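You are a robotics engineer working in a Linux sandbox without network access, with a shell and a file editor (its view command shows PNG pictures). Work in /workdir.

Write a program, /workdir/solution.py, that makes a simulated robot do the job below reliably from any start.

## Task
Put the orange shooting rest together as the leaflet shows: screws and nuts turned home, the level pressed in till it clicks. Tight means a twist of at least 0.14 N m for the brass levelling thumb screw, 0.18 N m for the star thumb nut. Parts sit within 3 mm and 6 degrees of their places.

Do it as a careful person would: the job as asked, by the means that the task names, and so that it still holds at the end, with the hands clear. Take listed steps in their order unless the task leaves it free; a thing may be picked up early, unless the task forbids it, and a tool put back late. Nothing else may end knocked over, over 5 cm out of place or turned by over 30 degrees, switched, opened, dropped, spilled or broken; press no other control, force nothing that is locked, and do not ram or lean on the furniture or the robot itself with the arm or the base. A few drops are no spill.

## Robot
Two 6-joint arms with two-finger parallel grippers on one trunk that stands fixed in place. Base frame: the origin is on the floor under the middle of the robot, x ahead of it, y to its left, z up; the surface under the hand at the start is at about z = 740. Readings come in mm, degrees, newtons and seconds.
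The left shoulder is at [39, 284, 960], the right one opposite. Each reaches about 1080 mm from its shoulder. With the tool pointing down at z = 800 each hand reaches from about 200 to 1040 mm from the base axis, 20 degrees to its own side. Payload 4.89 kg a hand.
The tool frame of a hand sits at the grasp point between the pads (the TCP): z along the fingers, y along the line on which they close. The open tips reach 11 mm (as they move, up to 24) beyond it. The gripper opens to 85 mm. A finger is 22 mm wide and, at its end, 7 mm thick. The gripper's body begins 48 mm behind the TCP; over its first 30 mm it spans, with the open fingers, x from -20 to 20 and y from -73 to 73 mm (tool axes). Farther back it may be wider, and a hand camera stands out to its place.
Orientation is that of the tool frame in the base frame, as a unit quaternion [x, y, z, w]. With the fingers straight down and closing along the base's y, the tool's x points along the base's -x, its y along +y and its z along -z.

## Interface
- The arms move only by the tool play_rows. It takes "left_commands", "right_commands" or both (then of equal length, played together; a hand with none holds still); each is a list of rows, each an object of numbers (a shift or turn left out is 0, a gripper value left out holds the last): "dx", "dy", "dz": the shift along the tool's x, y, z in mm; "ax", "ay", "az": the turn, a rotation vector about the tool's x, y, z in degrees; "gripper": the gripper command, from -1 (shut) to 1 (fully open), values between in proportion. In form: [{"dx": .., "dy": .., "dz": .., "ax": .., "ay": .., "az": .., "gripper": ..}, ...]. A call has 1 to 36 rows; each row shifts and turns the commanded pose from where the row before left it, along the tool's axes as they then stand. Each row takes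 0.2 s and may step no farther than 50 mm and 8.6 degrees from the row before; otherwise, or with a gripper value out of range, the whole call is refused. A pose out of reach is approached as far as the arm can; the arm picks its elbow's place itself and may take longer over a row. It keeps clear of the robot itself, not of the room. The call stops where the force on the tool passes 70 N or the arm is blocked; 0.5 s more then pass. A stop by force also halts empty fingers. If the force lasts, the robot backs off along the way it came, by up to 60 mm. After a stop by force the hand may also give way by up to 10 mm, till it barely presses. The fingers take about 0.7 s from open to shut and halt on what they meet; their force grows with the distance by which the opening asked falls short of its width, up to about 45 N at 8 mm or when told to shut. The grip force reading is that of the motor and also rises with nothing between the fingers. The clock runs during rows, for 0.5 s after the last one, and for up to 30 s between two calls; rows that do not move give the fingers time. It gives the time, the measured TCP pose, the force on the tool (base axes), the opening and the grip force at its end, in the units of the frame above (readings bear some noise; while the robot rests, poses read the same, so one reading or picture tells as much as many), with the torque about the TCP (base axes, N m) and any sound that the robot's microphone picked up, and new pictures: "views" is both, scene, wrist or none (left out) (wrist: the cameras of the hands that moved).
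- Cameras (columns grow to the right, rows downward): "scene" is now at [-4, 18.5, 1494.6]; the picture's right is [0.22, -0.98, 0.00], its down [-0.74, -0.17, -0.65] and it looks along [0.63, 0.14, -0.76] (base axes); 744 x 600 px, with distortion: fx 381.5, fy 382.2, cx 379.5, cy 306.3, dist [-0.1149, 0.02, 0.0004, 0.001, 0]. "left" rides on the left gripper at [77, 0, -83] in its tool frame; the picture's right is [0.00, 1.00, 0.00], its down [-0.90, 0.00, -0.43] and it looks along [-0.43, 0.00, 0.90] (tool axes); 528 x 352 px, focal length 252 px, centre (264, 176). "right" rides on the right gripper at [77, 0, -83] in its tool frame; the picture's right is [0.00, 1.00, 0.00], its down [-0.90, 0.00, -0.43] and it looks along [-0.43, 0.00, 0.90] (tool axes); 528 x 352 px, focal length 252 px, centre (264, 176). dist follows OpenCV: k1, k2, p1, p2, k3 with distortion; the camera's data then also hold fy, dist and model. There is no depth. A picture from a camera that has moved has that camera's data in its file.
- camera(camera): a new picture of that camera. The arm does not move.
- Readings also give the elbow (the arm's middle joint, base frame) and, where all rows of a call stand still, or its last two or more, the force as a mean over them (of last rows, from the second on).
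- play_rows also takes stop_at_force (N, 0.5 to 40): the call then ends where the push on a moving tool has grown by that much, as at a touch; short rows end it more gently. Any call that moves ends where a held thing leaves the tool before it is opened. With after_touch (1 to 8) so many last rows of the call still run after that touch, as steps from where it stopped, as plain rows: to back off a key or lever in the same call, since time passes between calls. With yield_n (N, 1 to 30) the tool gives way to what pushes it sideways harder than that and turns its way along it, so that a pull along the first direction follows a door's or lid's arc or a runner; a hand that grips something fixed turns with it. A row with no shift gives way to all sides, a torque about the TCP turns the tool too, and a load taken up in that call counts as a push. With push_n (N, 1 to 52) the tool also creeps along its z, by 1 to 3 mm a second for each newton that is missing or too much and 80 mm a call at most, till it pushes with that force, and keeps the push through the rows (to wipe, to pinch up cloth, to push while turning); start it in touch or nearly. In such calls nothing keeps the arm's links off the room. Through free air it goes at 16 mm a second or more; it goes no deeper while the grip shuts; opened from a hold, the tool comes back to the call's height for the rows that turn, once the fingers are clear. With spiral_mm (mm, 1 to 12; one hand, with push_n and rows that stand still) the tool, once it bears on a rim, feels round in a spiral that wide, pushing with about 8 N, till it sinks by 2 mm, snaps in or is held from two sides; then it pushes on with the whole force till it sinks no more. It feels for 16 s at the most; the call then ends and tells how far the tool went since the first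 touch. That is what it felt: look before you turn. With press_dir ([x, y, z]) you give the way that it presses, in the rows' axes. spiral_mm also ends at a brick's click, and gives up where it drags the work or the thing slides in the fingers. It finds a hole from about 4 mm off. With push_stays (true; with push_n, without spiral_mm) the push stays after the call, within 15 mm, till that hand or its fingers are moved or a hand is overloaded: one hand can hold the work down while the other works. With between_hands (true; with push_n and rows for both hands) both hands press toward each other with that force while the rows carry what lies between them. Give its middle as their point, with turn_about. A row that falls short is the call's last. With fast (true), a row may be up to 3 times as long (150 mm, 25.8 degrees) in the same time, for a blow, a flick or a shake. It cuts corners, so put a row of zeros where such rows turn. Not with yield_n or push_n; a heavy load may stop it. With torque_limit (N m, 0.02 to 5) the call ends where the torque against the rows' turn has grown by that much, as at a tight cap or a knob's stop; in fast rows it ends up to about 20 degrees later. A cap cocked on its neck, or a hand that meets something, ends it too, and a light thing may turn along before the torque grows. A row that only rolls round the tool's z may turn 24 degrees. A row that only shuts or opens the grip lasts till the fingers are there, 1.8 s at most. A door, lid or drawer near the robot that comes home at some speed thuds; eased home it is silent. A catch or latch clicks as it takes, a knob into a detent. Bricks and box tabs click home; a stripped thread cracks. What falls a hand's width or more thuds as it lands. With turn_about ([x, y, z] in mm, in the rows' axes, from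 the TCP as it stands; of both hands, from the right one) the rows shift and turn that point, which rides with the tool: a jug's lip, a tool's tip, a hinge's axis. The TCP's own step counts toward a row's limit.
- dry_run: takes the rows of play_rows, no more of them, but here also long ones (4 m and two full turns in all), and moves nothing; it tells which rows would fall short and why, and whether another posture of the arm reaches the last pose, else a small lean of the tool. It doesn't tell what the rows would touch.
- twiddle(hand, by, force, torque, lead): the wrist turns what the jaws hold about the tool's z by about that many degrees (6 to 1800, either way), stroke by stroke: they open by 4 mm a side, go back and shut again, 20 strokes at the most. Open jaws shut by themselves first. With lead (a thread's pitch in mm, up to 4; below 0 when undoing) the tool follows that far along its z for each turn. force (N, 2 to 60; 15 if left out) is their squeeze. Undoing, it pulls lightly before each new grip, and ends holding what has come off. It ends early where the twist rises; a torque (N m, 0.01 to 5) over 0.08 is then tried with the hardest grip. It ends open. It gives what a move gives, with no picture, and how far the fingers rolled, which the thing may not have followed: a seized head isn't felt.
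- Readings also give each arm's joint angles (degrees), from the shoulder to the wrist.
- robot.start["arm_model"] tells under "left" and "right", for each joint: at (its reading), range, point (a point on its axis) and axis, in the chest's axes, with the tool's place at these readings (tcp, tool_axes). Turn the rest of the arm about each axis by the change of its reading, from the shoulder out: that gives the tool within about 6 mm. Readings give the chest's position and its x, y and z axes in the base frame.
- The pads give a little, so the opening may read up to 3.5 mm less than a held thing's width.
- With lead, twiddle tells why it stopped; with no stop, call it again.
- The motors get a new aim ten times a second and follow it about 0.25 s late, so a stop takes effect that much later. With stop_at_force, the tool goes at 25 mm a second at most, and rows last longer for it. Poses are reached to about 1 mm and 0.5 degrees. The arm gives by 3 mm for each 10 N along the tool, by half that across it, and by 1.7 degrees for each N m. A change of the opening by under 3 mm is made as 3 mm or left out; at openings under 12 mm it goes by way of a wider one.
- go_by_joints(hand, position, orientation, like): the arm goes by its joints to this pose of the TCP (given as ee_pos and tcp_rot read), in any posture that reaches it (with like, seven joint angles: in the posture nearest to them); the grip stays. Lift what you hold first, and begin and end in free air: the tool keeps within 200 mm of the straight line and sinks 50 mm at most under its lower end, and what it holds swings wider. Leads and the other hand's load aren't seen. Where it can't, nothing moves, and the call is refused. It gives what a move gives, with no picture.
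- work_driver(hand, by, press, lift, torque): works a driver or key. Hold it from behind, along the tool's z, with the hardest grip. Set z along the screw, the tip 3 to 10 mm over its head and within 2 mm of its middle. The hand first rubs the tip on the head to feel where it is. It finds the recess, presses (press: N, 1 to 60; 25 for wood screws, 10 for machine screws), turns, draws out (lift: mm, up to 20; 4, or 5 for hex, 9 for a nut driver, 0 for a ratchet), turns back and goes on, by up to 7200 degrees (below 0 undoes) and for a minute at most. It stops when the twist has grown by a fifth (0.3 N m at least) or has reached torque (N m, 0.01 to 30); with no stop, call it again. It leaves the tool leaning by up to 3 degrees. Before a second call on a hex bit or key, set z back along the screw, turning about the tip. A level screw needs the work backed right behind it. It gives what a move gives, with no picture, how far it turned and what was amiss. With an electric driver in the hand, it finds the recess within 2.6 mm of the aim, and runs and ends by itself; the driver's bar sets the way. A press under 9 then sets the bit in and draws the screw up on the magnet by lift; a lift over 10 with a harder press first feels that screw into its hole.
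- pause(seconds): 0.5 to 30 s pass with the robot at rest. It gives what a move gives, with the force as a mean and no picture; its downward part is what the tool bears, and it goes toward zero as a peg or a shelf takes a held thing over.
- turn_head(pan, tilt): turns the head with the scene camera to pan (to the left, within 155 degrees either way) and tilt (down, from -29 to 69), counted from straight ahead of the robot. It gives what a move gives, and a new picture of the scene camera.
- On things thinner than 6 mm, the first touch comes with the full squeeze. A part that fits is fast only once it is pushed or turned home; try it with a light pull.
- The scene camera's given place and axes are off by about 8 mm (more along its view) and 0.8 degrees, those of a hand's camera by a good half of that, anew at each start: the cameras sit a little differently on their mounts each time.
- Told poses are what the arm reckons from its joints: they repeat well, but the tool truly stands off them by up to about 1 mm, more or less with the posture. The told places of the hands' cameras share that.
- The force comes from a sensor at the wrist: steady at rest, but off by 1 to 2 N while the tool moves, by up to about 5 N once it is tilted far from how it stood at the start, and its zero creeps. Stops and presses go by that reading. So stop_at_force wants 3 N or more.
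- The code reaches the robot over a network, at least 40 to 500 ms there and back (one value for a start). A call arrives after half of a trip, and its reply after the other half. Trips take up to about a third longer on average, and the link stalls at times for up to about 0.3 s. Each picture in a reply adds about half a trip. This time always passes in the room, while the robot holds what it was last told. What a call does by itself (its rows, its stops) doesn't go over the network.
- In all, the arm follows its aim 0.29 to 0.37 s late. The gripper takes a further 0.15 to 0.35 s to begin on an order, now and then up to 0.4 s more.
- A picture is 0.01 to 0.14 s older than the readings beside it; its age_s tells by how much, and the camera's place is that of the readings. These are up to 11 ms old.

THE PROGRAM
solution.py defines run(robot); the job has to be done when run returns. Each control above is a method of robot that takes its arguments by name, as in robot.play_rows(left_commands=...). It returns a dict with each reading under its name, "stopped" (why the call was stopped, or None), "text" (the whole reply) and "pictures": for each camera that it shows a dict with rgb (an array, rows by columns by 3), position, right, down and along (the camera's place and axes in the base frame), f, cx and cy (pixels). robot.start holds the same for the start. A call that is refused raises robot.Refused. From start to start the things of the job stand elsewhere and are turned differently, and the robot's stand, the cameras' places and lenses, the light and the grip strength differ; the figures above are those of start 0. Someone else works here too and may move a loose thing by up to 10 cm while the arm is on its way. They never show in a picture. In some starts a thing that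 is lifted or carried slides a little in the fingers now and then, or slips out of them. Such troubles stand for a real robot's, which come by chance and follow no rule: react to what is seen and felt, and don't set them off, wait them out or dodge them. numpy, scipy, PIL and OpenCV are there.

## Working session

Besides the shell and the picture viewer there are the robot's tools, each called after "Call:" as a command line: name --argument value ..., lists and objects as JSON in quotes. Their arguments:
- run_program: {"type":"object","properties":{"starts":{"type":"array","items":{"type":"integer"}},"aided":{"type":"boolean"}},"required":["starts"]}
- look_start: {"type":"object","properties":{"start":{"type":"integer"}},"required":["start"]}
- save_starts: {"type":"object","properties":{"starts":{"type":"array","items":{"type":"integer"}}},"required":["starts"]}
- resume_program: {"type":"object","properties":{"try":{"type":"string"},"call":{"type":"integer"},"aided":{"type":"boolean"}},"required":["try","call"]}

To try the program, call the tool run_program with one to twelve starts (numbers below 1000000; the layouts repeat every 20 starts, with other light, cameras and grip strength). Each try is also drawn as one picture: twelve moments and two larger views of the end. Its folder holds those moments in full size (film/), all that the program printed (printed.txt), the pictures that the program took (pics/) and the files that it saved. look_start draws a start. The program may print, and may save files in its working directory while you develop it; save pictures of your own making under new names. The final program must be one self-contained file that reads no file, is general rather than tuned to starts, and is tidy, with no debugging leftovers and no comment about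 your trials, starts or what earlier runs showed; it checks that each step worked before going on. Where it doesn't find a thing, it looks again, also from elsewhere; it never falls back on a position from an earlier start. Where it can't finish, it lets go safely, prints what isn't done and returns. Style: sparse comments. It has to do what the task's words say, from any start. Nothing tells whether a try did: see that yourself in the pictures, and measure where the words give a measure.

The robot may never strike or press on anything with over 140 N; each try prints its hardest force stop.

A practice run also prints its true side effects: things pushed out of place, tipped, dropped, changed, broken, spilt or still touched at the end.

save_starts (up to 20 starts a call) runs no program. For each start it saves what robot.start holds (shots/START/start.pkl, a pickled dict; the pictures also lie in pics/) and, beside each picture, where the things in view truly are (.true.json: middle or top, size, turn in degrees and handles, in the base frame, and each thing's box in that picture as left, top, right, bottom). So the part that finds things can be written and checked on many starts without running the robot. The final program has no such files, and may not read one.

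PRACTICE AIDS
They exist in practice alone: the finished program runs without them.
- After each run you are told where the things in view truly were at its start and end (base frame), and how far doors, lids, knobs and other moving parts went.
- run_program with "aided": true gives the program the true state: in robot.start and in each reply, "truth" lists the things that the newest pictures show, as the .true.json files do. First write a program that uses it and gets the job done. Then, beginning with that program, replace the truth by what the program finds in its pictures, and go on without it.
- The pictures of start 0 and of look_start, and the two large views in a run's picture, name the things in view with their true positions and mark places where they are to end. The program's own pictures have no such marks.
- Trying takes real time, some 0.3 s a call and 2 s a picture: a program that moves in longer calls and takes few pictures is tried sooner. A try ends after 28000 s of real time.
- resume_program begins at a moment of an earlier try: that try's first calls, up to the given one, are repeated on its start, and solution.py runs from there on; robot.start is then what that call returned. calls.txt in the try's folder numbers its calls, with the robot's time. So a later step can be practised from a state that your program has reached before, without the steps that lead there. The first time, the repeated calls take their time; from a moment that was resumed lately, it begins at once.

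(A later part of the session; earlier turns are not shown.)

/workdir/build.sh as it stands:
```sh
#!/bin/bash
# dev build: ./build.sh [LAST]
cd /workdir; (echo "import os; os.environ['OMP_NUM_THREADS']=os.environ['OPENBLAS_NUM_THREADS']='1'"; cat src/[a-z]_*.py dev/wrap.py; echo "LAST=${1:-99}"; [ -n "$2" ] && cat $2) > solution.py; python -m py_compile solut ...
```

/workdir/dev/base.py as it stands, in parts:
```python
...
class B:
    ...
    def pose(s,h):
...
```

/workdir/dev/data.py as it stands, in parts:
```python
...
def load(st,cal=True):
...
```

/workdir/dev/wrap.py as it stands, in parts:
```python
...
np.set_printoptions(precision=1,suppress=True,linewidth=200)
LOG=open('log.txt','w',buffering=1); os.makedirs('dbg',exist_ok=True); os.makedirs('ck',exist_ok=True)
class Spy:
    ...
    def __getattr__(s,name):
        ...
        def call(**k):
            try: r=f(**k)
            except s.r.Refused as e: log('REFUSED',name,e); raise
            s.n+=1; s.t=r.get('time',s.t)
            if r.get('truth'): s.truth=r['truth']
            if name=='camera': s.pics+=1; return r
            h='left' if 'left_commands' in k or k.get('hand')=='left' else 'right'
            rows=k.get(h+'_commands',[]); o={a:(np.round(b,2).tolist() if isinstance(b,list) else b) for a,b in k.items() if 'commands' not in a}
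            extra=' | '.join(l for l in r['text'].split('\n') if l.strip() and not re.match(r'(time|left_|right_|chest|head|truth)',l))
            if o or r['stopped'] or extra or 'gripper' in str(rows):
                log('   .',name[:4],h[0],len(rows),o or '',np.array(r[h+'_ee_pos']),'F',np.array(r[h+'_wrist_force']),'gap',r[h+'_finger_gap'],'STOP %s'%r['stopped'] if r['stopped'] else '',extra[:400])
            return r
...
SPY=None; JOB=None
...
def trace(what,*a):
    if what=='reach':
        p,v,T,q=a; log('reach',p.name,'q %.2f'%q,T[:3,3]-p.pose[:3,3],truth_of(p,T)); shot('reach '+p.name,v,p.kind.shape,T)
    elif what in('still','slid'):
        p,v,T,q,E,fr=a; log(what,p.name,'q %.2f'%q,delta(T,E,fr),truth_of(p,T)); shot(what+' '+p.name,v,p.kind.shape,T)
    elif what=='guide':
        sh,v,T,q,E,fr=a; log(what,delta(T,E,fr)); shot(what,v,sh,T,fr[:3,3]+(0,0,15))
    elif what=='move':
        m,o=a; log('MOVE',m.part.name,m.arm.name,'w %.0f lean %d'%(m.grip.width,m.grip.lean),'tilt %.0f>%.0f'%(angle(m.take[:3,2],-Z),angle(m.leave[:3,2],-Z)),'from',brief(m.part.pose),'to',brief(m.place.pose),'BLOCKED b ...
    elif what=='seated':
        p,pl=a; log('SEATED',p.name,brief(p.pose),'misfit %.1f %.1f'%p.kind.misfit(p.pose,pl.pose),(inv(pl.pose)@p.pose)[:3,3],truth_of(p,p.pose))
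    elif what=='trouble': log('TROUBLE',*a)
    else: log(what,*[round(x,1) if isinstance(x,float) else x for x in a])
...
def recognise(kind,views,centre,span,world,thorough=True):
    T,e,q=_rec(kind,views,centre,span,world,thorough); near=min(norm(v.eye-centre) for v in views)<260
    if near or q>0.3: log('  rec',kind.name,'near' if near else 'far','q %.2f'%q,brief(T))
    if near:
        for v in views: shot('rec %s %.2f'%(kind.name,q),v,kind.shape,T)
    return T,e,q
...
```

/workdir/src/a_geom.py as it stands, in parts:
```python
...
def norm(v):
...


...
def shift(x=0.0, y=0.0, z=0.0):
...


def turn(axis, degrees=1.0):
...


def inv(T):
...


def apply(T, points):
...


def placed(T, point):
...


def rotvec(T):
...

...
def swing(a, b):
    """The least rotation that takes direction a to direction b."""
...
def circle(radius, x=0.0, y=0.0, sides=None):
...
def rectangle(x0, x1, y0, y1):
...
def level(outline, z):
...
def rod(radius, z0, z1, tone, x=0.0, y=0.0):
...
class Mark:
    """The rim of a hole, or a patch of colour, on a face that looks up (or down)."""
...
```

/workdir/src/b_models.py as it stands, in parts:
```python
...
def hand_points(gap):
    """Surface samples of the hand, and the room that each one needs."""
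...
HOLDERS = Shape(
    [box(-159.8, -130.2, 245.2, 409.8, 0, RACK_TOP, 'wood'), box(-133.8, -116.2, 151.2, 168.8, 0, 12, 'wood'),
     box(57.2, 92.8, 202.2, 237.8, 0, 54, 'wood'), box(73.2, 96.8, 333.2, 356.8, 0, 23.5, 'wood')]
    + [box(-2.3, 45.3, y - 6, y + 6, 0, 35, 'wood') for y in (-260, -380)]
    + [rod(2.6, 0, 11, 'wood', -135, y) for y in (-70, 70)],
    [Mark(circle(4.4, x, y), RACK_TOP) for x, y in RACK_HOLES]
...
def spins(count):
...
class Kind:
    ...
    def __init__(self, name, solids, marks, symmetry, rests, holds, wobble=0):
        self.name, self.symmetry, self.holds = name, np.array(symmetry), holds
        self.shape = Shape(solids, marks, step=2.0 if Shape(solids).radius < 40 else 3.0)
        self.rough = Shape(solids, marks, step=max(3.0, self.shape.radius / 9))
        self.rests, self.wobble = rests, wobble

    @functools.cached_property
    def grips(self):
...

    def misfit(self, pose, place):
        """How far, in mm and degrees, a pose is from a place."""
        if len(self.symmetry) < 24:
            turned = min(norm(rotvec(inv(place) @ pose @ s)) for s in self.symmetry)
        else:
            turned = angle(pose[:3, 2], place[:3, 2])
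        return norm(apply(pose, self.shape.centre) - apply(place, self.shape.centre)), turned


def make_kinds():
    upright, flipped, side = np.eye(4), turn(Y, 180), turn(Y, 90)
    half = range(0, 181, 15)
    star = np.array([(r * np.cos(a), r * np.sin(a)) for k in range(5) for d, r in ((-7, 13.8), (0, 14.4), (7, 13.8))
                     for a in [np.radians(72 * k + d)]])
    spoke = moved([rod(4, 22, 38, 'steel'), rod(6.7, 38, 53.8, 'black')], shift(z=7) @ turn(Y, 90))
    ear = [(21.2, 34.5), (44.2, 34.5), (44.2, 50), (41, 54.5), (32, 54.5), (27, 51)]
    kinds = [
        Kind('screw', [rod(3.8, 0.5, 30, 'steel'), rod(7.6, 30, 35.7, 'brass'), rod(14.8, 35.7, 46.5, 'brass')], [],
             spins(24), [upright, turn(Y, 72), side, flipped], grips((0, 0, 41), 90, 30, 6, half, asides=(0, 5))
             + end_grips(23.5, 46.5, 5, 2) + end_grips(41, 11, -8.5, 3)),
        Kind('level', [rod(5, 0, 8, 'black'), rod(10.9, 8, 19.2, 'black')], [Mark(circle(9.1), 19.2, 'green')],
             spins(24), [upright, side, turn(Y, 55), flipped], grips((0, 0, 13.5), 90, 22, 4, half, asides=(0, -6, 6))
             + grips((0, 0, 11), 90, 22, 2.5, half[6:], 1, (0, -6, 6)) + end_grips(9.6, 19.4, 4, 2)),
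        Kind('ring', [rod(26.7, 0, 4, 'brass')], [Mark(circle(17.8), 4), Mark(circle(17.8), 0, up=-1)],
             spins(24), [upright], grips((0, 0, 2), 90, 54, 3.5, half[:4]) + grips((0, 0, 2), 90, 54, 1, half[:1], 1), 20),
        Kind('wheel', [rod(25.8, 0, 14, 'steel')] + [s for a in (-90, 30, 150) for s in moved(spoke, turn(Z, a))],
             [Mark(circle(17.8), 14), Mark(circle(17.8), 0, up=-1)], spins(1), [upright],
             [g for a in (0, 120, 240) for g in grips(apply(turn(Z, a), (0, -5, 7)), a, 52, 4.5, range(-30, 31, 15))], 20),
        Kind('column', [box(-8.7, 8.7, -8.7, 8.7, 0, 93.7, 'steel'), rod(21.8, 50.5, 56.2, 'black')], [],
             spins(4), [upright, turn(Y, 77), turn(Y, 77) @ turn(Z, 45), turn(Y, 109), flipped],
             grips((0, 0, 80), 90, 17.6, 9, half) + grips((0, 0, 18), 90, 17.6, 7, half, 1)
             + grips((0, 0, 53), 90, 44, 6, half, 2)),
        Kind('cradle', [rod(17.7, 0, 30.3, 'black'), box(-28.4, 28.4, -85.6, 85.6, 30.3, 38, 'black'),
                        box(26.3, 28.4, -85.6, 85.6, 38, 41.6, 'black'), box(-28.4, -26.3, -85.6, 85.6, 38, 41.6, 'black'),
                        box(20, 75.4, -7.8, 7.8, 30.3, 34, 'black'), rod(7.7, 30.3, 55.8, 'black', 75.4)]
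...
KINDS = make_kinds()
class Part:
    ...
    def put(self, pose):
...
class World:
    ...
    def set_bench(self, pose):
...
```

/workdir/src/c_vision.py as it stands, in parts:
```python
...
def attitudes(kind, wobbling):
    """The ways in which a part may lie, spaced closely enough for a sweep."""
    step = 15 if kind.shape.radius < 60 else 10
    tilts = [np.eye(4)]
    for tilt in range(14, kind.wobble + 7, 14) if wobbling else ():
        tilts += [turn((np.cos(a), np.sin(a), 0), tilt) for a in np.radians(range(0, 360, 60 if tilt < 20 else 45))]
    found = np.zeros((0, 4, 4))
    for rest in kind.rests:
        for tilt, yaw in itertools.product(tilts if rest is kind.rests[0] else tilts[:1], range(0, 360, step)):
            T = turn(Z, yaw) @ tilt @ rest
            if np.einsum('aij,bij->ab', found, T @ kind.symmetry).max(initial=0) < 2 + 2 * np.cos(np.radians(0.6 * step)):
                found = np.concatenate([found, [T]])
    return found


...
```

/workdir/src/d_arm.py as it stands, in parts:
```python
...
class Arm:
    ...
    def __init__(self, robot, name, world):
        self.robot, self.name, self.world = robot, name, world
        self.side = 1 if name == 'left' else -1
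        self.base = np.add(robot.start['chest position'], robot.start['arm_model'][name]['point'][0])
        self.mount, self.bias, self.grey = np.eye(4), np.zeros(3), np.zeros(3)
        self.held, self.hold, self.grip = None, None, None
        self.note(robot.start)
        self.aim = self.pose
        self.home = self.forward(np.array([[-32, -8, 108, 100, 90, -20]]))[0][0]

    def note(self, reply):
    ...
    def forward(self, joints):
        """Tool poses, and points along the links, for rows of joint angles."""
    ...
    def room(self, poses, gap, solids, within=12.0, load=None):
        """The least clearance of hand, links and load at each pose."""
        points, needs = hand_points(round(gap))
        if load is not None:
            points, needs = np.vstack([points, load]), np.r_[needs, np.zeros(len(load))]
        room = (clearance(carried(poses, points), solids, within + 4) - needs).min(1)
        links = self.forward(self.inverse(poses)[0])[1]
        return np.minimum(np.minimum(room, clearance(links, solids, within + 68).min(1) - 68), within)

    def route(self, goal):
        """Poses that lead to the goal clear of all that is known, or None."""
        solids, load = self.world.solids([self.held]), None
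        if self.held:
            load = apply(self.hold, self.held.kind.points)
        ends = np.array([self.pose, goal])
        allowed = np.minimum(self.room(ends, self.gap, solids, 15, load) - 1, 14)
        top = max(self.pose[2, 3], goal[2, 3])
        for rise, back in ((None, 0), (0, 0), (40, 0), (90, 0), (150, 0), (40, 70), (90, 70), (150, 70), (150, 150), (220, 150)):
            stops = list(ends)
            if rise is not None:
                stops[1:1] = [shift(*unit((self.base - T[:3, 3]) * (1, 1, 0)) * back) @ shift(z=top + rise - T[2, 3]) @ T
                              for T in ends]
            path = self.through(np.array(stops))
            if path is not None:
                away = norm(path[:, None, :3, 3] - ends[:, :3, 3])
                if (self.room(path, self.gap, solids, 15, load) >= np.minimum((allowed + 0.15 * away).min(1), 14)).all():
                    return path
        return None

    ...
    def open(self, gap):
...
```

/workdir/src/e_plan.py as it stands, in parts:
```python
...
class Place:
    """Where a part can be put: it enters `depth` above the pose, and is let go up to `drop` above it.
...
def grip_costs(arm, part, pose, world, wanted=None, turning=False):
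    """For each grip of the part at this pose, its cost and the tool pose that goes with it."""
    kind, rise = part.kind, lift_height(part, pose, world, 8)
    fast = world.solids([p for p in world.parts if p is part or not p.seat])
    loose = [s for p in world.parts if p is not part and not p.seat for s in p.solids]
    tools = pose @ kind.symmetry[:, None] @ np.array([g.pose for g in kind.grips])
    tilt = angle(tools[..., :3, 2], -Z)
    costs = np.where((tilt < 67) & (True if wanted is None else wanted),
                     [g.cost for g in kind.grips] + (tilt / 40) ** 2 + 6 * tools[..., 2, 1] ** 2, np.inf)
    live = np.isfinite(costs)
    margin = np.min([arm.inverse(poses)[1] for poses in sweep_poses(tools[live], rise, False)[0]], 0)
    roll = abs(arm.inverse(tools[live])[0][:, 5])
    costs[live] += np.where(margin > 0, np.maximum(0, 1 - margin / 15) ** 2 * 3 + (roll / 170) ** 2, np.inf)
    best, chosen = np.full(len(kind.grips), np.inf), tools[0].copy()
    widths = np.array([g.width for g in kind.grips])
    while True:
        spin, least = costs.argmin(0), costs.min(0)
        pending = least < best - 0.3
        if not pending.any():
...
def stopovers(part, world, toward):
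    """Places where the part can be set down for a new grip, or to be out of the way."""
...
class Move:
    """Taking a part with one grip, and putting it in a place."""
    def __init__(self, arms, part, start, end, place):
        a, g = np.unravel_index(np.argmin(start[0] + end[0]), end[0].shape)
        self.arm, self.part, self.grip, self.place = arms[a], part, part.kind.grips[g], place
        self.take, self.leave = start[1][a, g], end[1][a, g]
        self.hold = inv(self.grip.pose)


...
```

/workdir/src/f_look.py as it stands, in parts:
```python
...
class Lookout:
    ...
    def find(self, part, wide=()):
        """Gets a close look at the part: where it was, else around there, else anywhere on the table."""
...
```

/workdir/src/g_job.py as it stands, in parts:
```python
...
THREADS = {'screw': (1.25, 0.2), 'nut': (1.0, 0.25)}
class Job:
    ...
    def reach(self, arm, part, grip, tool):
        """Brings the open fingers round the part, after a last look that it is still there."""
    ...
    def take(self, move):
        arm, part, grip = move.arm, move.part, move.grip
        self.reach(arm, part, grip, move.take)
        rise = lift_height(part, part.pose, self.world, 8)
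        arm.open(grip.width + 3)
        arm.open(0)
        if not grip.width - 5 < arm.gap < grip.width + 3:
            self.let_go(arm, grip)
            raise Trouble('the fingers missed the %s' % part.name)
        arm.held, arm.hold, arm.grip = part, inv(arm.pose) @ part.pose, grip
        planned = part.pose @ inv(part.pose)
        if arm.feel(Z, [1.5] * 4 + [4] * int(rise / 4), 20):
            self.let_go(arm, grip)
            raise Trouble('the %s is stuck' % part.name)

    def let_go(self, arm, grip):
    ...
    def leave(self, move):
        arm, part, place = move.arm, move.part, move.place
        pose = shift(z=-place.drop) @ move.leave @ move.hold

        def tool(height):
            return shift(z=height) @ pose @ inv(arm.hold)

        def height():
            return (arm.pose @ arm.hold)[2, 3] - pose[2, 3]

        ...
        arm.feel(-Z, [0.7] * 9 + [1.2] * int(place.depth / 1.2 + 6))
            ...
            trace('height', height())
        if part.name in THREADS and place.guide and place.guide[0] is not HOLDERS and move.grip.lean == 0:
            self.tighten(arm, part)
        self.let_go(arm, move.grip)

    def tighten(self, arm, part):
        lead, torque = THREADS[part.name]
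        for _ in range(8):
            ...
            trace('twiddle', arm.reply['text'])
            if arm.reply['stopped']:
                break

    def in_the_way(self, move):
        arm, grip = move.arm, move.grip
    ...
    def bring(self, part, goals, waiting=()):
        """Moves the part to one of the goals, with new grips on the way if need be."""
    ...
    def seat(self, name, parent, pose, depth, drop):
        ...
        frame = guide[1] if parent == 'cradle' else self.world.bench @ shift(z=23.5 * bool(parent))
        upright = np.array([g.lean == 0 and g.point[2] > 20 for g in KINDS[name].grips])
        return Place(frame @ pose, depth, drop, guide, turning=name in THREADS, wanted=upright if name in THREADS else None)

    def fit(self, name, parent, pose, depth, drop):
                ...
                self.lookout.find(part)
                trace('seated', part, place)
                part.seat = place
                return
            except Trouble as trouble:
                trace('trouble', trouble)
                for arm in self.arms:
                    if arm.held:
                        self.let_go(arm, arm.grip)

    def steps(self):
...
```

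View /workdir/runs/010_start1/film.png

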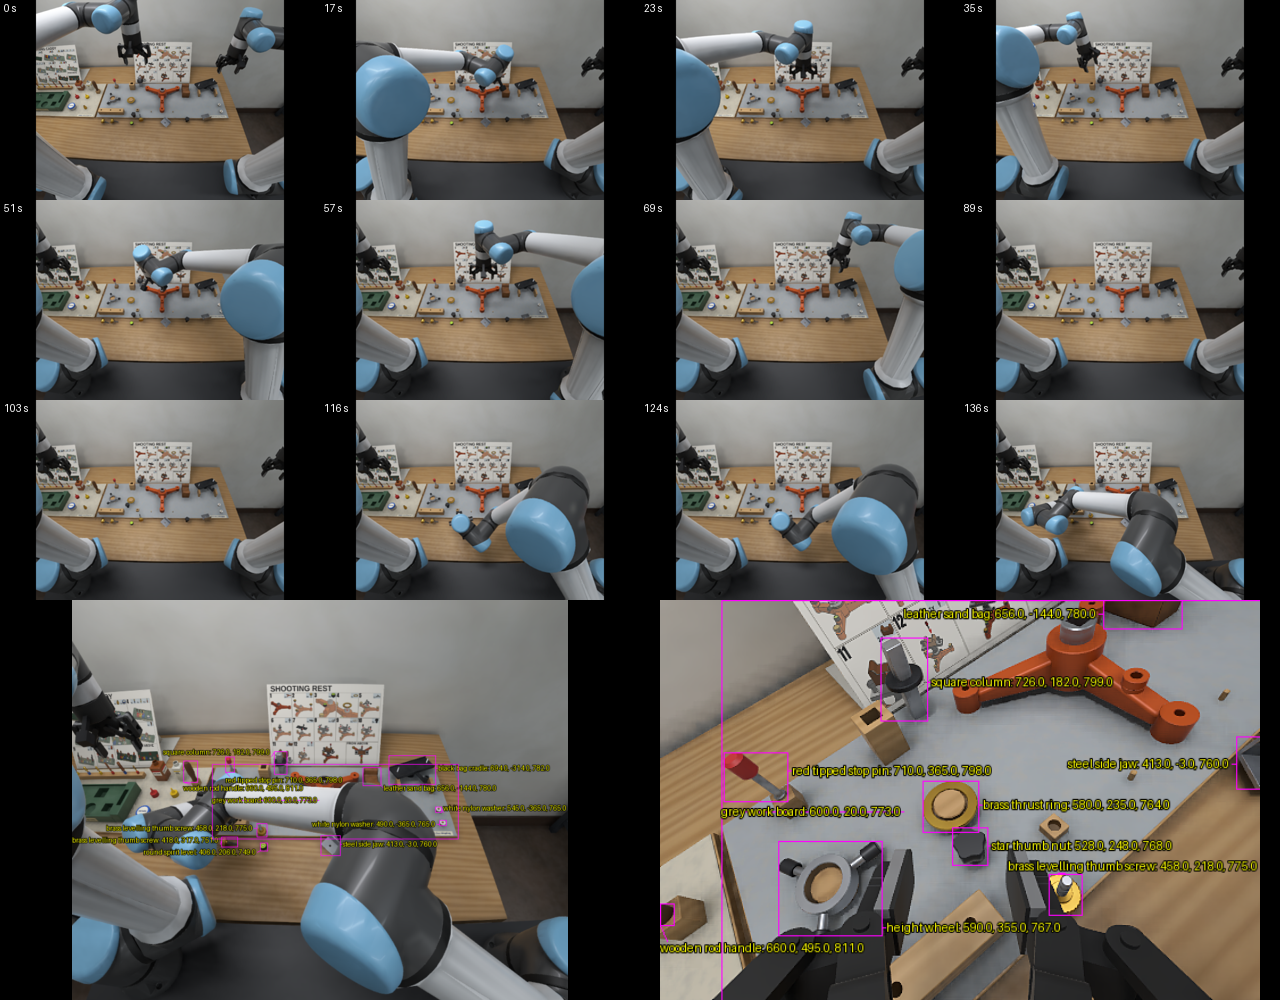

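```bash
cd /workdir && python - <<'EOF'
p='/workdir/src/d_arm.py'; s=open(p).read()
s=s.replace('''        self.home = self.forward(np.array([[-32, -8, 108, 100, 90, -20]]))[0][0]
''','''        self.home = self.forward(np.array([[-55, -8, 108, 100, 90, -30]]))[0][0]
        self.body = [rod(215, 700, 1450, None, *self.base[:2] * (1, -1)), rod(130, 0, 1600, None),
                     rod(150, self.home[2, 3] - 30, 1500, None, *self.home[:2, 3] * (1, -1))]
        self.failures = []
''')
s=s.replace('''        points, needs = hand_points(round(gap))
        if load''','''        (points, needs), solids = hand_points(round(gap)), solids + self.body
        if load''')
open(p,'w').write(s)

p='/workdir/src/e_plan.py'; s=open(p).read()
s=s.replace('''    tools = pose @ kind.symmetry[:, None] @ np.array([g.pose for g in kind.grips])
''','''    tools = pose @ kind.spins[:, None] @ np.array([g.pose for g in kind.grips])
''')
s=s.replace('''    live = np.isfinite(costs)
    margin''','''    costs += max(0, -arm.side * pose[1, 3] - 60) / 60
    for failed in arm.failures:
        costs += 6 * ((norm(tools[..., :3, 3] - failed[:3, 3]) < 25) & (np.sum(tools[..., :3, :3] * failed[:3, :3], (2, 3)) > 2.85))
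    live = np.isfinite(costs)
    margin''')
open(p,'w').write(s)

p='/workdir/src/b_models.py'; s=open(p).read()
s=s.replace('''        self.rests, self.wobble = rests, wobble
''','''        self.rests, self.wobble = rests, wobble
        self.spins = self.symmetry[:1] if name == 'wheel' else self.symmetry
''')
s=s.replace("[Mark(circle(17.8), 14), Mark(circle(17.8), 0, up=-1)], spins(1), [upright],","[Mark(circle(17.8), 14), Mark(circle(17.8), 0, up=-1)], spins(3), [upright],")
open(p,'w').write(s)
p='/workdir/src/c_vision.py'; s=open(p).read()
s=s.replace("range(0, 360, step)):\n            T = turn(Z, yaw)","range(-60, 300, step)):\n            T = turn(Z, yaw)")
open(p,'w').write(s)

p='/workdir/src/g_job.py'; s=open(p).read()
s=s.replace('''        planned = part.pose @ inv(part.pose)
''','')
s=s.replace('''        if part.name in THREADS and place.guide and place.guide[0] is not HOLDERS and move.grip.lean == 0:
            self.tighten(arm, part)
        self.let_go(arm, move.grip)

    def tighten(self, arm, part):
''','''        if place.turning and move.grip.lean == 0:
            self.twiddle(arm, part)
        self.let_go(arm, move.grip)

    def tighten(self, part):
        place = Place(part.pose, turning=True, wanted=np.array([g.lean == 0 and g.point[2] > 20 for g in part.kind.grips]))
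        while True:
            costs = [np.array(k) for k in zip(*[grip_costs(arm, part, part.pose, self.world, place.wanted, True) for arm in self.arms])]
            move = Move(self.arms, part, costs, costs, place)
            other = self.in_the_way(move)
            trace('move', move, other)
            if not other:
                break
            self.bring(other, stopovers(other, self.world, other.centre), [part])
        self.reach(move.arm, part, move.grip, move.take)
        move.arm.held, move.arm.hold = part, inv(move.arm.pose) @ part.pose
        self.twiddle(move.arm, part)
        self.let_go(move.arm, move.grip)

    def twiddle(self, arm, part):
''')
s=s.replace('''            if arm.reply['stopped']:
                break
''','''            if arm.reply['stopped']:
                break
        part.tight = True
''')
s=s.replace('''        upright = np.array([g.lean == 0 and g.point[2] > 20 for g in KINDS[name].grips])
        return Place(frame @ pose, depth, drop, guide, turning=name in THREADS, wanted=upright if name in THREADS else None)
''','''        upright = np.array([g.lean == 0 and g.point[2] > 20 for g in KINDS[name].grips])
        return Place(frame @ pose, depth, drop, guide, turning=name == 'nut', wanted=upright if name == 'nut' else None)
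''')
s=s.replace('''                trace('seated', part, place)
''','''                trace('seated', part, place)
                if name in THREADS and not getattr(part, 'tight', False):
                    self.tighten(part)
                    self.lookout.find(part)
                    trace('seated', part, place)
''')
s=s.replace('''                for arm in self.arms:
                    if arm.held:
                        self.let_go(arm, arm.grip)
''','''                if any(arm.held for arm in self.arms):
                    raise
''')
open(p,'w').write(s)
p='/workdir/dev/wrap.py'; s=open(p).read()
s=s.replace("r'(time|left_|right_|chest|head|truth)'","r'(time|left_|right_|chest|head|truth|\\w+ joints allow)'")
s=s.replace("if o or r['stopped'] or extra or 'gripper' in str(rows):","if o or r['stopped'] or extra or \"'gripper': -1\" in str(rows):")
s=s.replace("if near or q>0.3: log","if near: log")
open(p,'w').write(s)
EOF
./build.sh 6
```

```text
built
```

Call:
run_program --starts '[1]' --aided true

```text
start 1: the program crashed; ended at 135 s after 72 calls; force stops 0; side effects: rest screw2 is still touched; rest column is still touched; picture: runs/011_start1/film.png
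truly, at the start (base frame, mm): brass thrust ring middle [580.0, 235.0, 764.0], turned -90.0 degrees; height wheel middle [590.0, 355.0, 767.0], turned -90.0 degrees; square column middle [726.0, 182.0, 799.0], turned -96.0 degrees; black bag cradle middle [694.0, -314.0, 782.0], turned 116.0 degrees; red tipped stop pin middle [710.0, 365.0, 798.0], turned -90.0 degrees; steel side jaw middle [413.0, -3.0, 760.0], turned 139.0 degrees; white nylon washer middle [545.0, -365.0, 765.0], turned -90.0 degrees; steel side jaw middle [454.0, -259.0, 766.0], turned 15.0 degrees; white nylon washer middle [490.0, -365.0, 765.0], turned -90.0 degrees; leather sand bag middle [656.0, -144.0, 780.0], turned 179.0 degrees; brass levelling thumb screw middle [418.0, 317.0, 751.0], turned -90.0 degrees; brass levelling thumb screw middle [413.0, 377.0, 751.0], turned -100.0 degrees; brass levelling thumb screw middle [447.0, 155.0, 756.0], turned 106.0 degrees; round spirit level middle [406.0, 206.0, 749.0], turned 158.0 degrees; star thumb nut middle [455.0, 197.0, 768.0], turned -93.0 degrees; star thumb nut middle [430.0, -135.0, 756.0], turned 169.0 degrees
truly, at the end (base frame, mm): brass thrust ring middle [580.0, 235.0, 764.0], turned -90.0 degrees; height wheel middle [590.0, 355.0, 767.0], turned -90.0 degrees; square column middle [726.0, 183.0, 799.0], turned -96.0 degrees; black bag cradle middle [694.0, -314.0, 782.0], turned 116.0 degrees; red tipped stop pin middle [710.0, 365.0, 798.0], turned -90.0 degrees; steel side jaw middle [413.0, -3.0, 760.0], turned 139.0 degrees; white nylon washer middle [545.0, -365.0, 765.0], turned -90.0 degrees; steel side jaw middle [454.0, -259.0, 766.0], turned 16.0 degrees; white nylon washer middle [490.0, -365.0, 765.0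], turned -90.0 degrees; leather sand bag middle [656.0, -144.0, 780.0], turned 179.0 degrees; brass levelling thumb screw middle [418.0, 317.0, 751.0], turned -90.0 degrees; brass levelling thumb screw middle [413.0, 377.0, 751.0], turned -100.0 degrees; brass levelling thumb screw middle [690.0, 127.0, 815.0], turned 180.0 degrees; round spirit level middle [406.0, 206.0, 749.0], turned 158.0 degrees; star thumb nut middle [455.0, 197.0, 768.0], turned -93.0 degrees; star thumb nut middle [430.0, -135.0, 756.0], turned 169.0 degrees
Traceback (most recent call last):
  File "solution.py", line 1709, in run
    save(job,i); job.fit(*step)
                 ~~~~~~~^^^^^^^
  File "solution.py", line 1601, in fit
    self.bring(part, [place])
    ~~~~~~~~~~^^^^^^^^^^^^^^^
  File "solution.py", line 1582, in bring
    self.leave(move)
    ~~~~~~~~~~^^^^^^
  File "solution.py", line 1514, in leave
    arm.travel(tool(max(place.depth + 8, lift_height(part, pose, self.world, 6))))
    ~~~~~~~~~~^^^^^^^^^^^^^^^^^^^^^^^^^^^^^^^^^^^^^^^^^^^^^^^^^^^^^^^^^^^^^^^^^^^^
  File "solution.py", line 1039, in travel
    raise Trouble('the %s arm did not arrive: %s' % (self.name, self.reply['stopped']))
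<run_path>.Trouble: the left arm did not arrive: None
```

```bash
cd /workdir && cat runs/011_start1/log.txt | cut -c1-400 | grep -v " part "
```

```text
51 102   rec nut near q 0.63 [-170.4  176.6    0.3] tilt 1 yaw -38
51 102 bench [624.4  19.7 752.1] [ 5.5 -1.7 -4.8 -0.1  0.1  0.1 -0.3 -0.   0. ] [ 0.1 -3.6 -3.8  0.6  0.   0.6  0.3  0.  -0. ]
51 102 === checkpoint step 0 call 51 pics 24 cpu 21
55 107   rec screw near q 0.62 [-155.   142.5    4.1] tilt 91 yaw -7
55 107 MOVE screw left w 30 lean 60 tilt 31>60 from [-155.   142.5    4.1] tilt 91 yaw 17 to [ 62.5 108.3   4. ] tilt 0 yaw 0 
58 111 reach screw q 0.66 [1.4 0.1 0.1] true d[ 1.3  0.8 -0.5] tilt 92/92 yaw 106
62 119    . play l 21 {'stop_at_force': 4.0} [422.  147.8 771. ] F [ 0.3 -0.4 -1.7] gap 43.3  
67 124    . play l 1  [422.  147.5 770.8] F [ 0.2 -0.7 -1.6] gap 30.0  
68 127    . play l 8 {'stop_at_force': 20} [421.8 147.7 792.2] F [ 0.7  0.1 -3.6] gap 30.0  
72 134 TROUBLE the left arm did not arrive: None
72 134 Traceback (most recent call last):
  File "solution.py", line 1709, in run
    save(job,i); job.fit(*step)
                 ~~~~~~~^^^^^^^
  File "solution.py", line 1601, in fit
    self.bring(part, [place])
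    ~~~~~~~~~~^^^^^^^^^^^^^^^
  File "solution.py", line 1582, in bring
    self.leave(move)
    ~~~~~~~~~~^^^^^^
  File "solution.py", line 1514, in leave
    arm.travel(tool(max(place.depth + 8, lift_height(part, pose, self.world, 6))))
    ~~~~~~~~~~^^^^^^^^^^^^^^^^^^^^^^^^^^^^^^^^^^^^^^^^^^^^^^^^^^^^^^^^^^^^^^^^^^^^
  File "solution.py", line 1039, in travel
    raise Trouble('the %s arm did not arrive: %s' % (self.name, self.reply['stopped']))
<run_path>.Trouble: the left arm did not arrive: None
```

View /workdir/runs/011_start1/film.png

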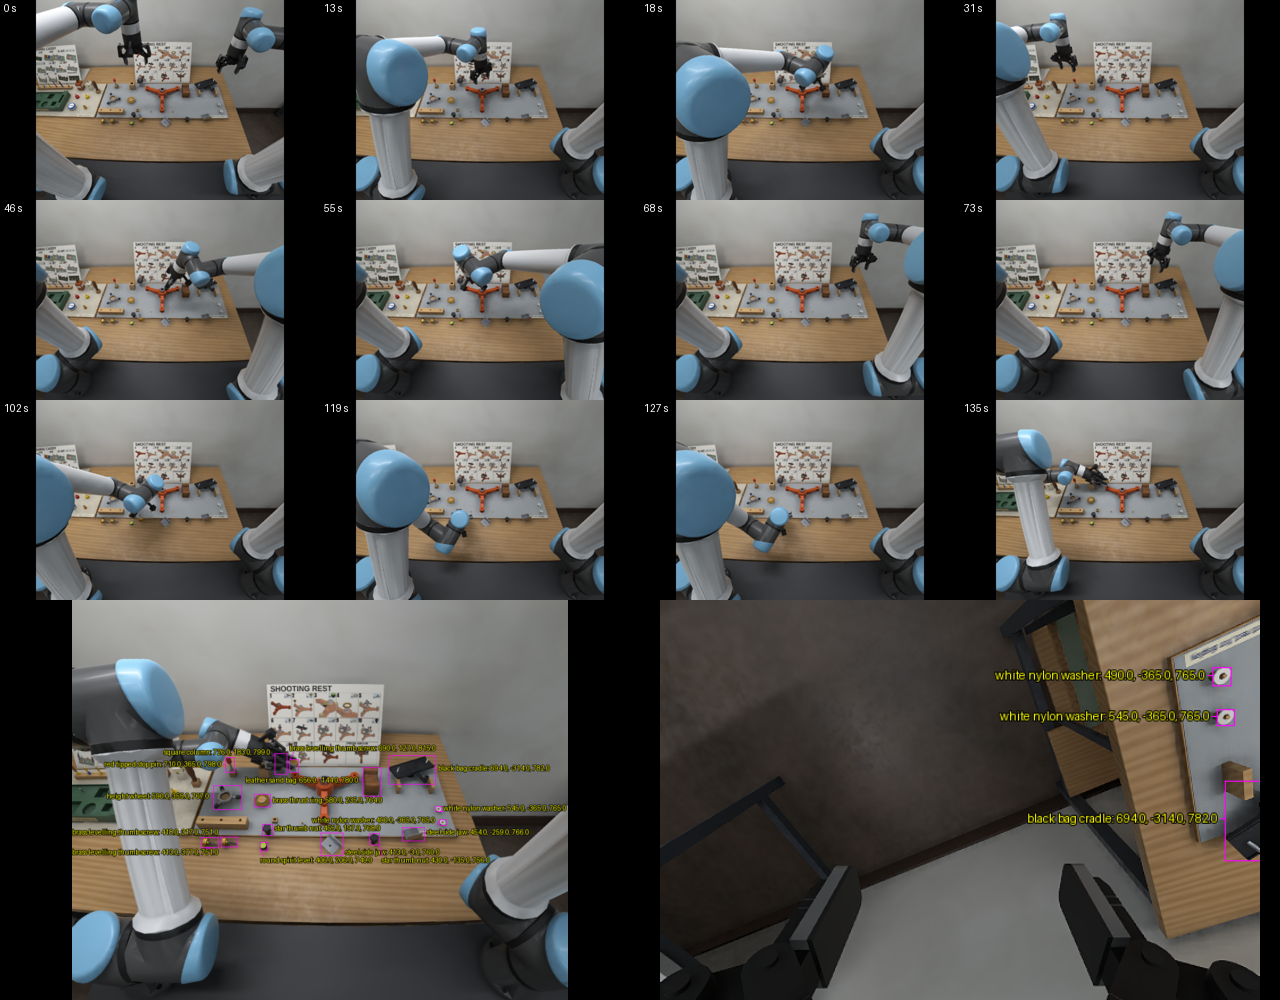

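```bash
cd /workdir && tail -8 runs/011_start1/calls.txt; ls runs/011_start1/film
```

```text
65 121.7 s play_rows
66 123.2 s play_rows
67 124.5 s play_rows
68 126.9 s play_rows
69 131.7 s play_rows
70 132.6 s play_rows
71 133.6 s play_rows
72 134.5 s play_rows
00_0s.png
01_13s.png
02_18s.png
03_31s.png
04_46s.png
05_55s.png
06_68s.png
07_73s.png
08_102s.png
09_119s.png
10_127s.png
11_135s.png
```

```bash
cd /workdir && python - <<'EOF'
p='/workdir/dev/wrap.py'; s=open(p).read()
s=s.replace("""            if name=='camera': s.pics+=1; return r
""","""            pickle.dump((s.n,name,k,{a:b for a,b in r.items() if a not in('pictures',)},[(a.aim,a.hold if a.held else None) for a in JOB.arms]),CALLS); CALLS.flush()
            if name=='camera': s.pics+=1; return r
""")
s=s.replace("LOG=open(","CALLS=open('calls.pkl','wb'); LOG=open(")
s=s.replace("'BLOCKED by '+o.name if o else '')","'BLOCKED by '+o.name if o else ''); pickle.dump((m.arm.name,m.part.name,m.take,m.leave,m.grip.width,JOB.world.bench,[(p.name,p.pose,bool(p.seat)) for p in JOB.world.parts]),open('ck/move%04d.pk'%SPY.n,'wb'))")
open(p,'w').write(s)
EOF
cat > dev/calls.py <<'EOF'
import pickle,sys,glob,numpy as np
np.set_printoptions(precision=1,suppress=True,linewidth=220)
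def calls(run):
    f=open(glob.glob('/workdir/runs/%s*/calls.pkl'%run)[0],'rb')
    while True:
        try: yield pickle.load(f)
        except EOFError: return
if __name__=='__main__':
    a,b=int(sys.argv[2]),int(sys.argv[3])
    for n,name,k,r,st in calls(sys.argv[1]):
        if a<=n<=b:
            h='left' if 'left_commands' in k or k.get('hand')=='left' or k.get('camera')=='left' else 'right'
            rows=k.get(h+'_commands',[])
            print(n,name[:4],h[0],len(rows),{x:y for x,y in k.items() if 'commands' not in x},np.array(r[h+'_ee_pos']),'F',np.array(r[h+'_wrist_force']),'T',np.array(r[h+'_wrist_torque']).round(2).tolist(),'q',np.array(r[h+'_joint angles']),r[h+'_finger_gap'],r['stopped'] or '')
            if len(sys.argv)>4: print(r['text'])
EOF
./build.sh 6
```

```text
built
```

Call:
resume_program --try "011_start1" --call 51 --aided true

```text
start 1: the program crashed; ended at 134 s after 21 calls; force stops 0; side effects: rest screw2 is still touched; rest column is still touched; picture: runs/012_start1/film.png
truly, at the start (base frame, mm): brass thrust ring middle [580.0, 235.0, 764.0], turned -90.0 degrees; height wheel middle [590.0, 355.0, 767.0], turned -90.0 degrees; square column middle [726.0, 182.0, 799.0], turned -96.0 degrees; black bag cradle middle [694.0, -314.0, 782.0], turned 116.0 degrees; red tipped stop pin middle [710.0, 365.0, 798.0], turned -90.0 degrees; steel side jaw middle [413.0, -3.0, 760.0], turned 139.0 degrees; white nylon washer middle [545.0, -365.0, 765.0], turned -90.0 degrees; steel side jaw middle [454.0, -259.0, 766.0], turned 15.0 degrees; white nylon washer middle [490.0, -365.0, 765.0], turned -90.0 degrees; leather sand bag middle [656.0, -144.0, 780.0], turned 179.0 degrees; brass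 levelling thumb screw middle [418.0, 317.0, 751.0], turned -90.0 degrees; brass levelling thumb screw middle [413.0, 377.0, 751.0], turned -100.0 degrees; brass levelling thumb screw middle [447.0, 155.0, 756.0], turned 106.0 degrees; round spirit level middle [406.0, 206.0, 749.0], turned 158.0 degrees; star thumb nut middle [455.0, 197.0, 768.0], turned -93.0 degrees; star thumb nut middle [430.0, -135.0, 756.0], turned 169.0 degrees
truly, at the end (base frame, mm): brass thrust ring middle [580.0, 235.0, 764.0], turned -90.0 degrees; height wheel middle [590.0, 355.0, 767.0], turned -90.0 degrees; square column middle [726.0, 182.0, 799.0], turned -95.0 degrees; black bag cradle middle [694.0, -314.0, 782.0], turned 116.0 degrees; red tipped stop pin middle [710.0, 365.0, 798.0], turned -90.0 degrees; steel side jaw middle [413.0, -3.0, 760.0], turned 139.0 degrees; white nylon washer middle [545.0, -365.0, 765.0], turned -90.0 degrees; steel side jaw middle [454.0, -259.0, 766.0], turned 16.0 degrees; white nylon washer middle [490.0, -365.0, 765.0], turned -90.0 degrees; leather sand bag middle [656.0, -144.0, 780.0], turned 179.0 degrees; brass levelling thumb screw middle [418.0, 317.0, 751.0], turned -90.0 degrees; brass levelling thumb screw middle [413.0, 377.0, 751.0], turned -100.0 degrees; brass levelling thumb screw middle [689.0, 128.0, 814.0], turned -180.0 degrees; round spirit level middle [406.0, 206.0, 749.0], turned 158.0 degrees; star thumb nut middle [455.0, 197.0, 768.0], turned -93.0 degrees; star thumb nut middle [430.0, -135.0, 756.0], turned 169.0 degrees
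Traceback (most recent call last):
  File "solution.py", line 1710, in run
    save(job,i); job.fit(*step)
                 ~~~~~~~^^^^^^^
  File "solution.py", line 1601, in fit
    self.bring(part, [place])
    ~~~~~~~~~~^^^^^^^^^^^^^^^
  File "solution.py", line 1582, in bring
    self.leave(move)
    ~~~~~~~~~~^^^^^^
  File "solution.py", line 1514, in leave
    arm.travel(tool(max(place.depth + 8, lift_height(part, pose, self.world, 6))))
    ~~~~~~~~~~^^^^^^^^^^^^^^^^^^^^^^^^^^^^^^^^^^^^^^^^^^^^^^^^^^^^^^^^^^^^^^^^^^^^
  File "solution.py", line 1039, in travel
    raise Trouble('the %s arm did not arrive: %s' % (self.name, self.reply['stopped']))
<run_path>.Trouble: the left arm did not arrive: None
```

```bash
cd /workdir && ls runs | tail -2; cat runs/012*/log.txt | cut -c1-300 | head; python dev/calls.py 012 67 73
```

```text
011_start1
012_start1
51 102 restored /workdir/runs/011_start1/ck/0051.pkl 0.7173105625617148
51 102 === checkpoint step 0 call 51 pics 0 cpu 1
55 107   rec screw near q 0.61 [-155.2  142.2    3.8] tilt 91 yaw 100
55 107 MOVE screw left w 30 lean 60 tilt 31>60 from [-155.2  142.2    3.8] tilt 91 yaw 17 to [ 62.5 108.3   4. ] tilt 0 yaw 0 
58 111 reach screw q 0.70 [1.9 0.6 0.2] true d[ 1.5  1.  -0.6] tilt 92/92 yaw 106
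62 119    . play l 21 {'stop_at_force': 4.0} [421.5 148.  770.2] F [ 0.   0.4 -2.4] gap 43.3  
67 124    . play l 1  [421.5 147.9 770.3] F [-0.3 -0.6 -2.1] gap 30.0  
68 126    . play l 7 {'stop_at_force': 20} [421.9 148.  788.9] F [ 0.2 -0.8 -3.6] gap 30.0  
72 134 TROUBLE the left arm did not arrive: None
72 134 Traceback (most recent call last):
67 play l 1 {} [421.5 147.9 770.3] F [-0.3 -0.6 -2.1] T [0.09, -0.13, 0.06] q [ 31.9  30.2   0.  140.9 193.  112.8  43.8] 30.0 
68 play l 7 {'stop_at_force': 20} [421.9 148.  788.9] F [ 0.2 -0.8 -3.6] T [0.1, -0.11, 0.06] q [ 31.8  26.3   0.  140.9 189.2 112.8  43.7] 30.0 
69 play l 20 {} [688.5 142.7 840.9] F [-4.9 -4.  15.9] T [0.84, -0.71, 0.38] q [ -5.9  39.9   0.  101.2 131.7  31.3  77.8] 30.0 
70 play l 1 {} [688.1 142.6 840.7] F [-4.5 -3.4 17.5] T [0.81, -0.78, 0.38] q [ -5.9  39.9   0.  101.4 132.1  31.3  77.8] 30.0 
71 play l 1 {} [688.7 142.5 840.8] F [-4.4 -4.9 23.5] T [1.11, -0.96, 0.3] q [ -6.   39.9   0.  101.6 132.9  31.1  78.5] 30.0 
72 play l 1 {} [688.2 142.4 840.9] F [-4.1 -4.6 25.7] T [1.12, -1.13, 0.38] q [ -6.   39.9   0.  101.5 132.3  31.1  78.2] 30.0 
```

```bash
cd /workdir/dev && cat > lib.py <<'EOF'
import os; os.environ['OMP_NUM_THREADS']=os.environ['OPENBLAS_NUM_THREADS']='1'
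import pickle,glob,time,sys
exec(''.join(open(f).read() for f in sorted(glob.glob('/workdir/src/[a-z]_*.py'))))
from calls import calls
cv2.setNumThreads(1); np.set_printoptions(precision=2,suppress=True,linewidth=170)
def trace(*a): pass
class R: pass
def job_for(st):
    r=R(); r.start=pickle.load(open('/workdir/shots/%d/start.pkl'%(st%20),'rb')); return Job(r)
def load_move(run,n):
    d=glob.glob('/workdir/runs/%s*'%run)[0]; J=job_for(int(d.split('start')[1]))
    an,pn,take,leave,w,B,parts=pickle.load(open(d+'/ck/move%04d.pk'%n,'rb')); J.world.set_bench(B)
    for p,(_,T,s) in zip(J.world.parts,parts): p.put(T); p.seat=s or None
    return J,[a for a in J.arms if a.name==an][0],take,leave
def reply(run,n): return [c for c in calls(run) if c[0]==n][0][3]
EOF
cat > q1.py <<'EOF'
from lib import *
J,a,take,leave=load_move('012',55); a.note(reply('012',72))
col=[p for p in J.world.parts if p.name=='column'][0]
print(leave,a.pose)
for T in leave,shift(z=20)@leave,shift(z=30)@leave,shift(z=40)@leave,a.pose:
    print([a.room(T[None],g,col.solids,20) for g in(30,43)])
top=apply(col.pose,level(rectangle(-8.7,8.7,-8.7,8.7),93.7)); print(apply(inv(a.pose),top))
print(apply(inv(a.pose),apply(col.pose,level(circle(21.8,sides=8),56.2))))
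EOF
python q1.py
```

```text
[[  0.     1.     0.   686.91]
 [  0.5   -0.     0.87 112.58]
 [  0.87  -0.    -0.5  805.94]
 [  0.     0.     0.     1.  ]] [[ -0.02  -1.     0.01 688.2 ]
 [ -0.51   0.    -0.86 142.4 ]
 [  0.86  -0.02  -0.51 840.9 ]
 [  0.     0.     0.     1.  ]]
[array([20.]), array([20.])]
[array([20.]), array([20.])]
[array([20.]), array([20.])]
[array([20.]), array([20.])]
[array([-5.49]), array([-4.29])]
[[-11.54 -27.4  -29.77]
 [-10.94 -44.73 -28.32]
 [-19.83 -46.27 -43.2 ]
 [-20.43 -28.95 -44.64]]
[[-47.11 -58.92 -15.4 ]
 [-55.53 -53.74 -29.65]
 [-59.47 -38.37 -36.66]
 [-56.63 -21.82 -32.32]
 [-48.68 -13.78 -19.17]
 [-40.26 -18.97  -4.91]
 [-36.31 -34.33   2.09]
 [-39.15 -50.89  -2.25]]
```

```bash
cd /workdir && python - <<'EOF'
p='/workdir/src/b_models.py'; s=open(p).read()
a=s.index('    def misfit(self'); b=s.index('def make_kinds')
s=s[:a]+'''    def nearest(self, place, pose):
        """The place, spun by the part's symmetry to lie nearest to the pose."""
        if len(self.symmetry) == 24:
            return placed(swing(pose[:3, 2], place[:3, 2]) @ pose, place[:3, 3])
        return max(place @ self.symmetry, key=lambda T: np.sum(T[:3, :3] * pose[:3, :3]))

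    def misfit(self, pose, place):
        """How far, in mm and degrees, a pose is from a place."""
        place = self.nearest(place, pose)
        return norm(apply(pose, self.shape.centre) - apply(place, self.shape.centre)), norm(rotvec(inv(place) @ pose))


'''+s[b:]
open(p,'w').write(s)
p='/workdir/src/e_plan.py'; s=open(p).read()
s=s.replace("        self.hold = inv(self.grip.pose)\n","")
open(p,'w').write(s)
p='/workdir/src/g_job.py'; s=open(p).read()
s=s.replace("pose = shift(z=-place.drop) @ move.leave @ move.hold","pose = part.kind.nearest(place.pose, move.leave @ arm.hold)")
open(p,'w').write(s)
p='/workdir/src/d_arm.py'; s=open(p).read()
s=s.replace("""        top = max(self.pose[2, 3], goal[2, 3])
""","""        if allowed[1] < -1.5:
            return None
        top = max(self.pose[2, 3], goal[2, 3])
""")
open(p,'w').write(s)
EOF
./build.sh 6
```

```text
built
```

Call:
resume_program --try "011_start1" --call 51 --aided true

```text
start 1: the program crashed; ended at 1270 s after 354 calls; force stops 0; side effects: none; picture: runs/013_start1/film.png
truly, at the start (base frame, mm): brass thrust ring middle [580.0, 235.0, 764.0], turned -90.0 degrees; height wheel middle [590.0, 355.0, 767.0], turned -90.0 degrees; square column middle [726.0, 182.0, 799.0], turned -96.0 degrees; black bag cradle middle [694.0, -314.0, 782.0], turned 116.0 degrees; red tipped stop pin middle [710.0, 365.0, 798.0], turned -90.0 degrees; steel side jaw middle [413.0, -3.0, 760.0], turned 139.0 degrees; white nylon washer middle [545.0, -365.0, 765.0], turned -90.0 degrees; steel side jaw middle [454.0, -259.0, 766.0], turned 15.0 degrees; white nylon washer middle [490.0, -365.0, 765.0], turned -90.0 degrees; leather sand bag middle [656.0, -144.0, 780.0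], turned 179.0 degrees; brass levelling thumb screw middle [418.0, 317.0, 751.0], turned -90.0 degrees; brass levelling thumb screw middle [413.0, 377.0, 751.0], turned -100.0 degrees; brass levelling thumb screw middle [447.0, 155.0, 756.0], turned 106.0 degrees; round spirit level middle [406.0, 206.0, 749.0], turned 158.0 degrees; star thumb nut middle [455.0, 197.0, 768.0], turned -93.0 degrees; star thumb nut middle [430.0, -135.0, 756.0], turned 169.0 degrees
truly, at the end (base frame, mm): brass thrust ring middle [580.0, 235.0, 764.0], turned -90.0 degrees; height wheel middle [590.0, 355.0, 767.0], turned -90.0 degrees; square column middle [700.0, 240.0, 803.0], turned -90.0 degrees; black bag cradle middle [695.0, -314.0, 782.0], turned 116.0 degrees; red tipped stop pin middle [710.0, 365.0, 798.0], turned -90.0 degrees; steel side jaw middle [414.0, -1.0, 754.0], turned 139.0 degrees; white nylon washer middle [545.0, -365.0, 765.0], turned -90.0 degrees; steel side jaw middle [454.0, -259.0, 766.0], turned 15.0 degrees; white nylon washer middle [490.0, -365.0, 765.0], turned -90.0 degrees; leather sand bag middle [543.0, -180.0, 780.0], turned 180.0 degrees; brass levelling thumb screw middle [683.0, -89.0, 777.0], turned 156.0 degrees; brass levelling thumb screw middle [496.0, 21.0, 777.0], turned 146.0 degrees; brass levelling thumb screw middle [685.0, 128.0, 777.0], turned -1.0 degrees; round spirit level middle [546.0, 20.0, 798.0], turned 138.0 degrees; star thumb nut middle [455.0, 197.0, 768.0], turned -93.0 degrees; star thumb nut middle [430.0, -135.0, 756.0], turned 169.0 degrees
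Traceback (most recent call last):
  File "solution.py", line 1714, in run
    save(job,i); job.fit(*step)
                 ~~~~~~~^^^^^^^
  File "solution.py", line 1606, in fit
    self.lookout.find(part)
    ~~~~~~~~~~~~~~~~~^^^^^^
  File "solution.py", line 1409, in find
    for pose, _ in self.guesses([part], views, near)[:3] if views else ():
                   ~~~~~~~~~~~~^^^^^^^^^^^^^^^^^^^^^
  File "solution.py", line 1361, in guesses
    pose, _, quality = recognise(kind, chosen, point, span, world, kind.name in ('jaw', 'cradle'))
                       ~~~~~~~~~^^^^^^^^^^^^^^^^^^^^^^^^^^^^^^^^^^^^^^^^^^^^^^^^^^^^^^^^^^^^^^^^^^
  File "solution.py", line 1685, in recognise
    T,e,q=_rec(kind,views,centre,span,world,thorough); near=min(norm(v.eye-centre) for v in views)<260
          ~~~~^^^^^^^^^^^^^^^^^^^^^^^^^^^^^^^^^^^^^^^
  File "solution.py", line 832, in recognise
    scores = sweep(shape, poses, offsets, views, cell)
  File "solution.py", line 792, in sweep
    plane = np.tensordot(weights.astype(np.float32), windows[layer, v, u], 1)
                                                     ~~~~~~~^^^^^^^^^^^^^
numpy._core._exceptions._ArrayMemoryError: Unable to allocate 13.5 GiB for an array with shape (339, 3275, 3275) and data type float32
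```

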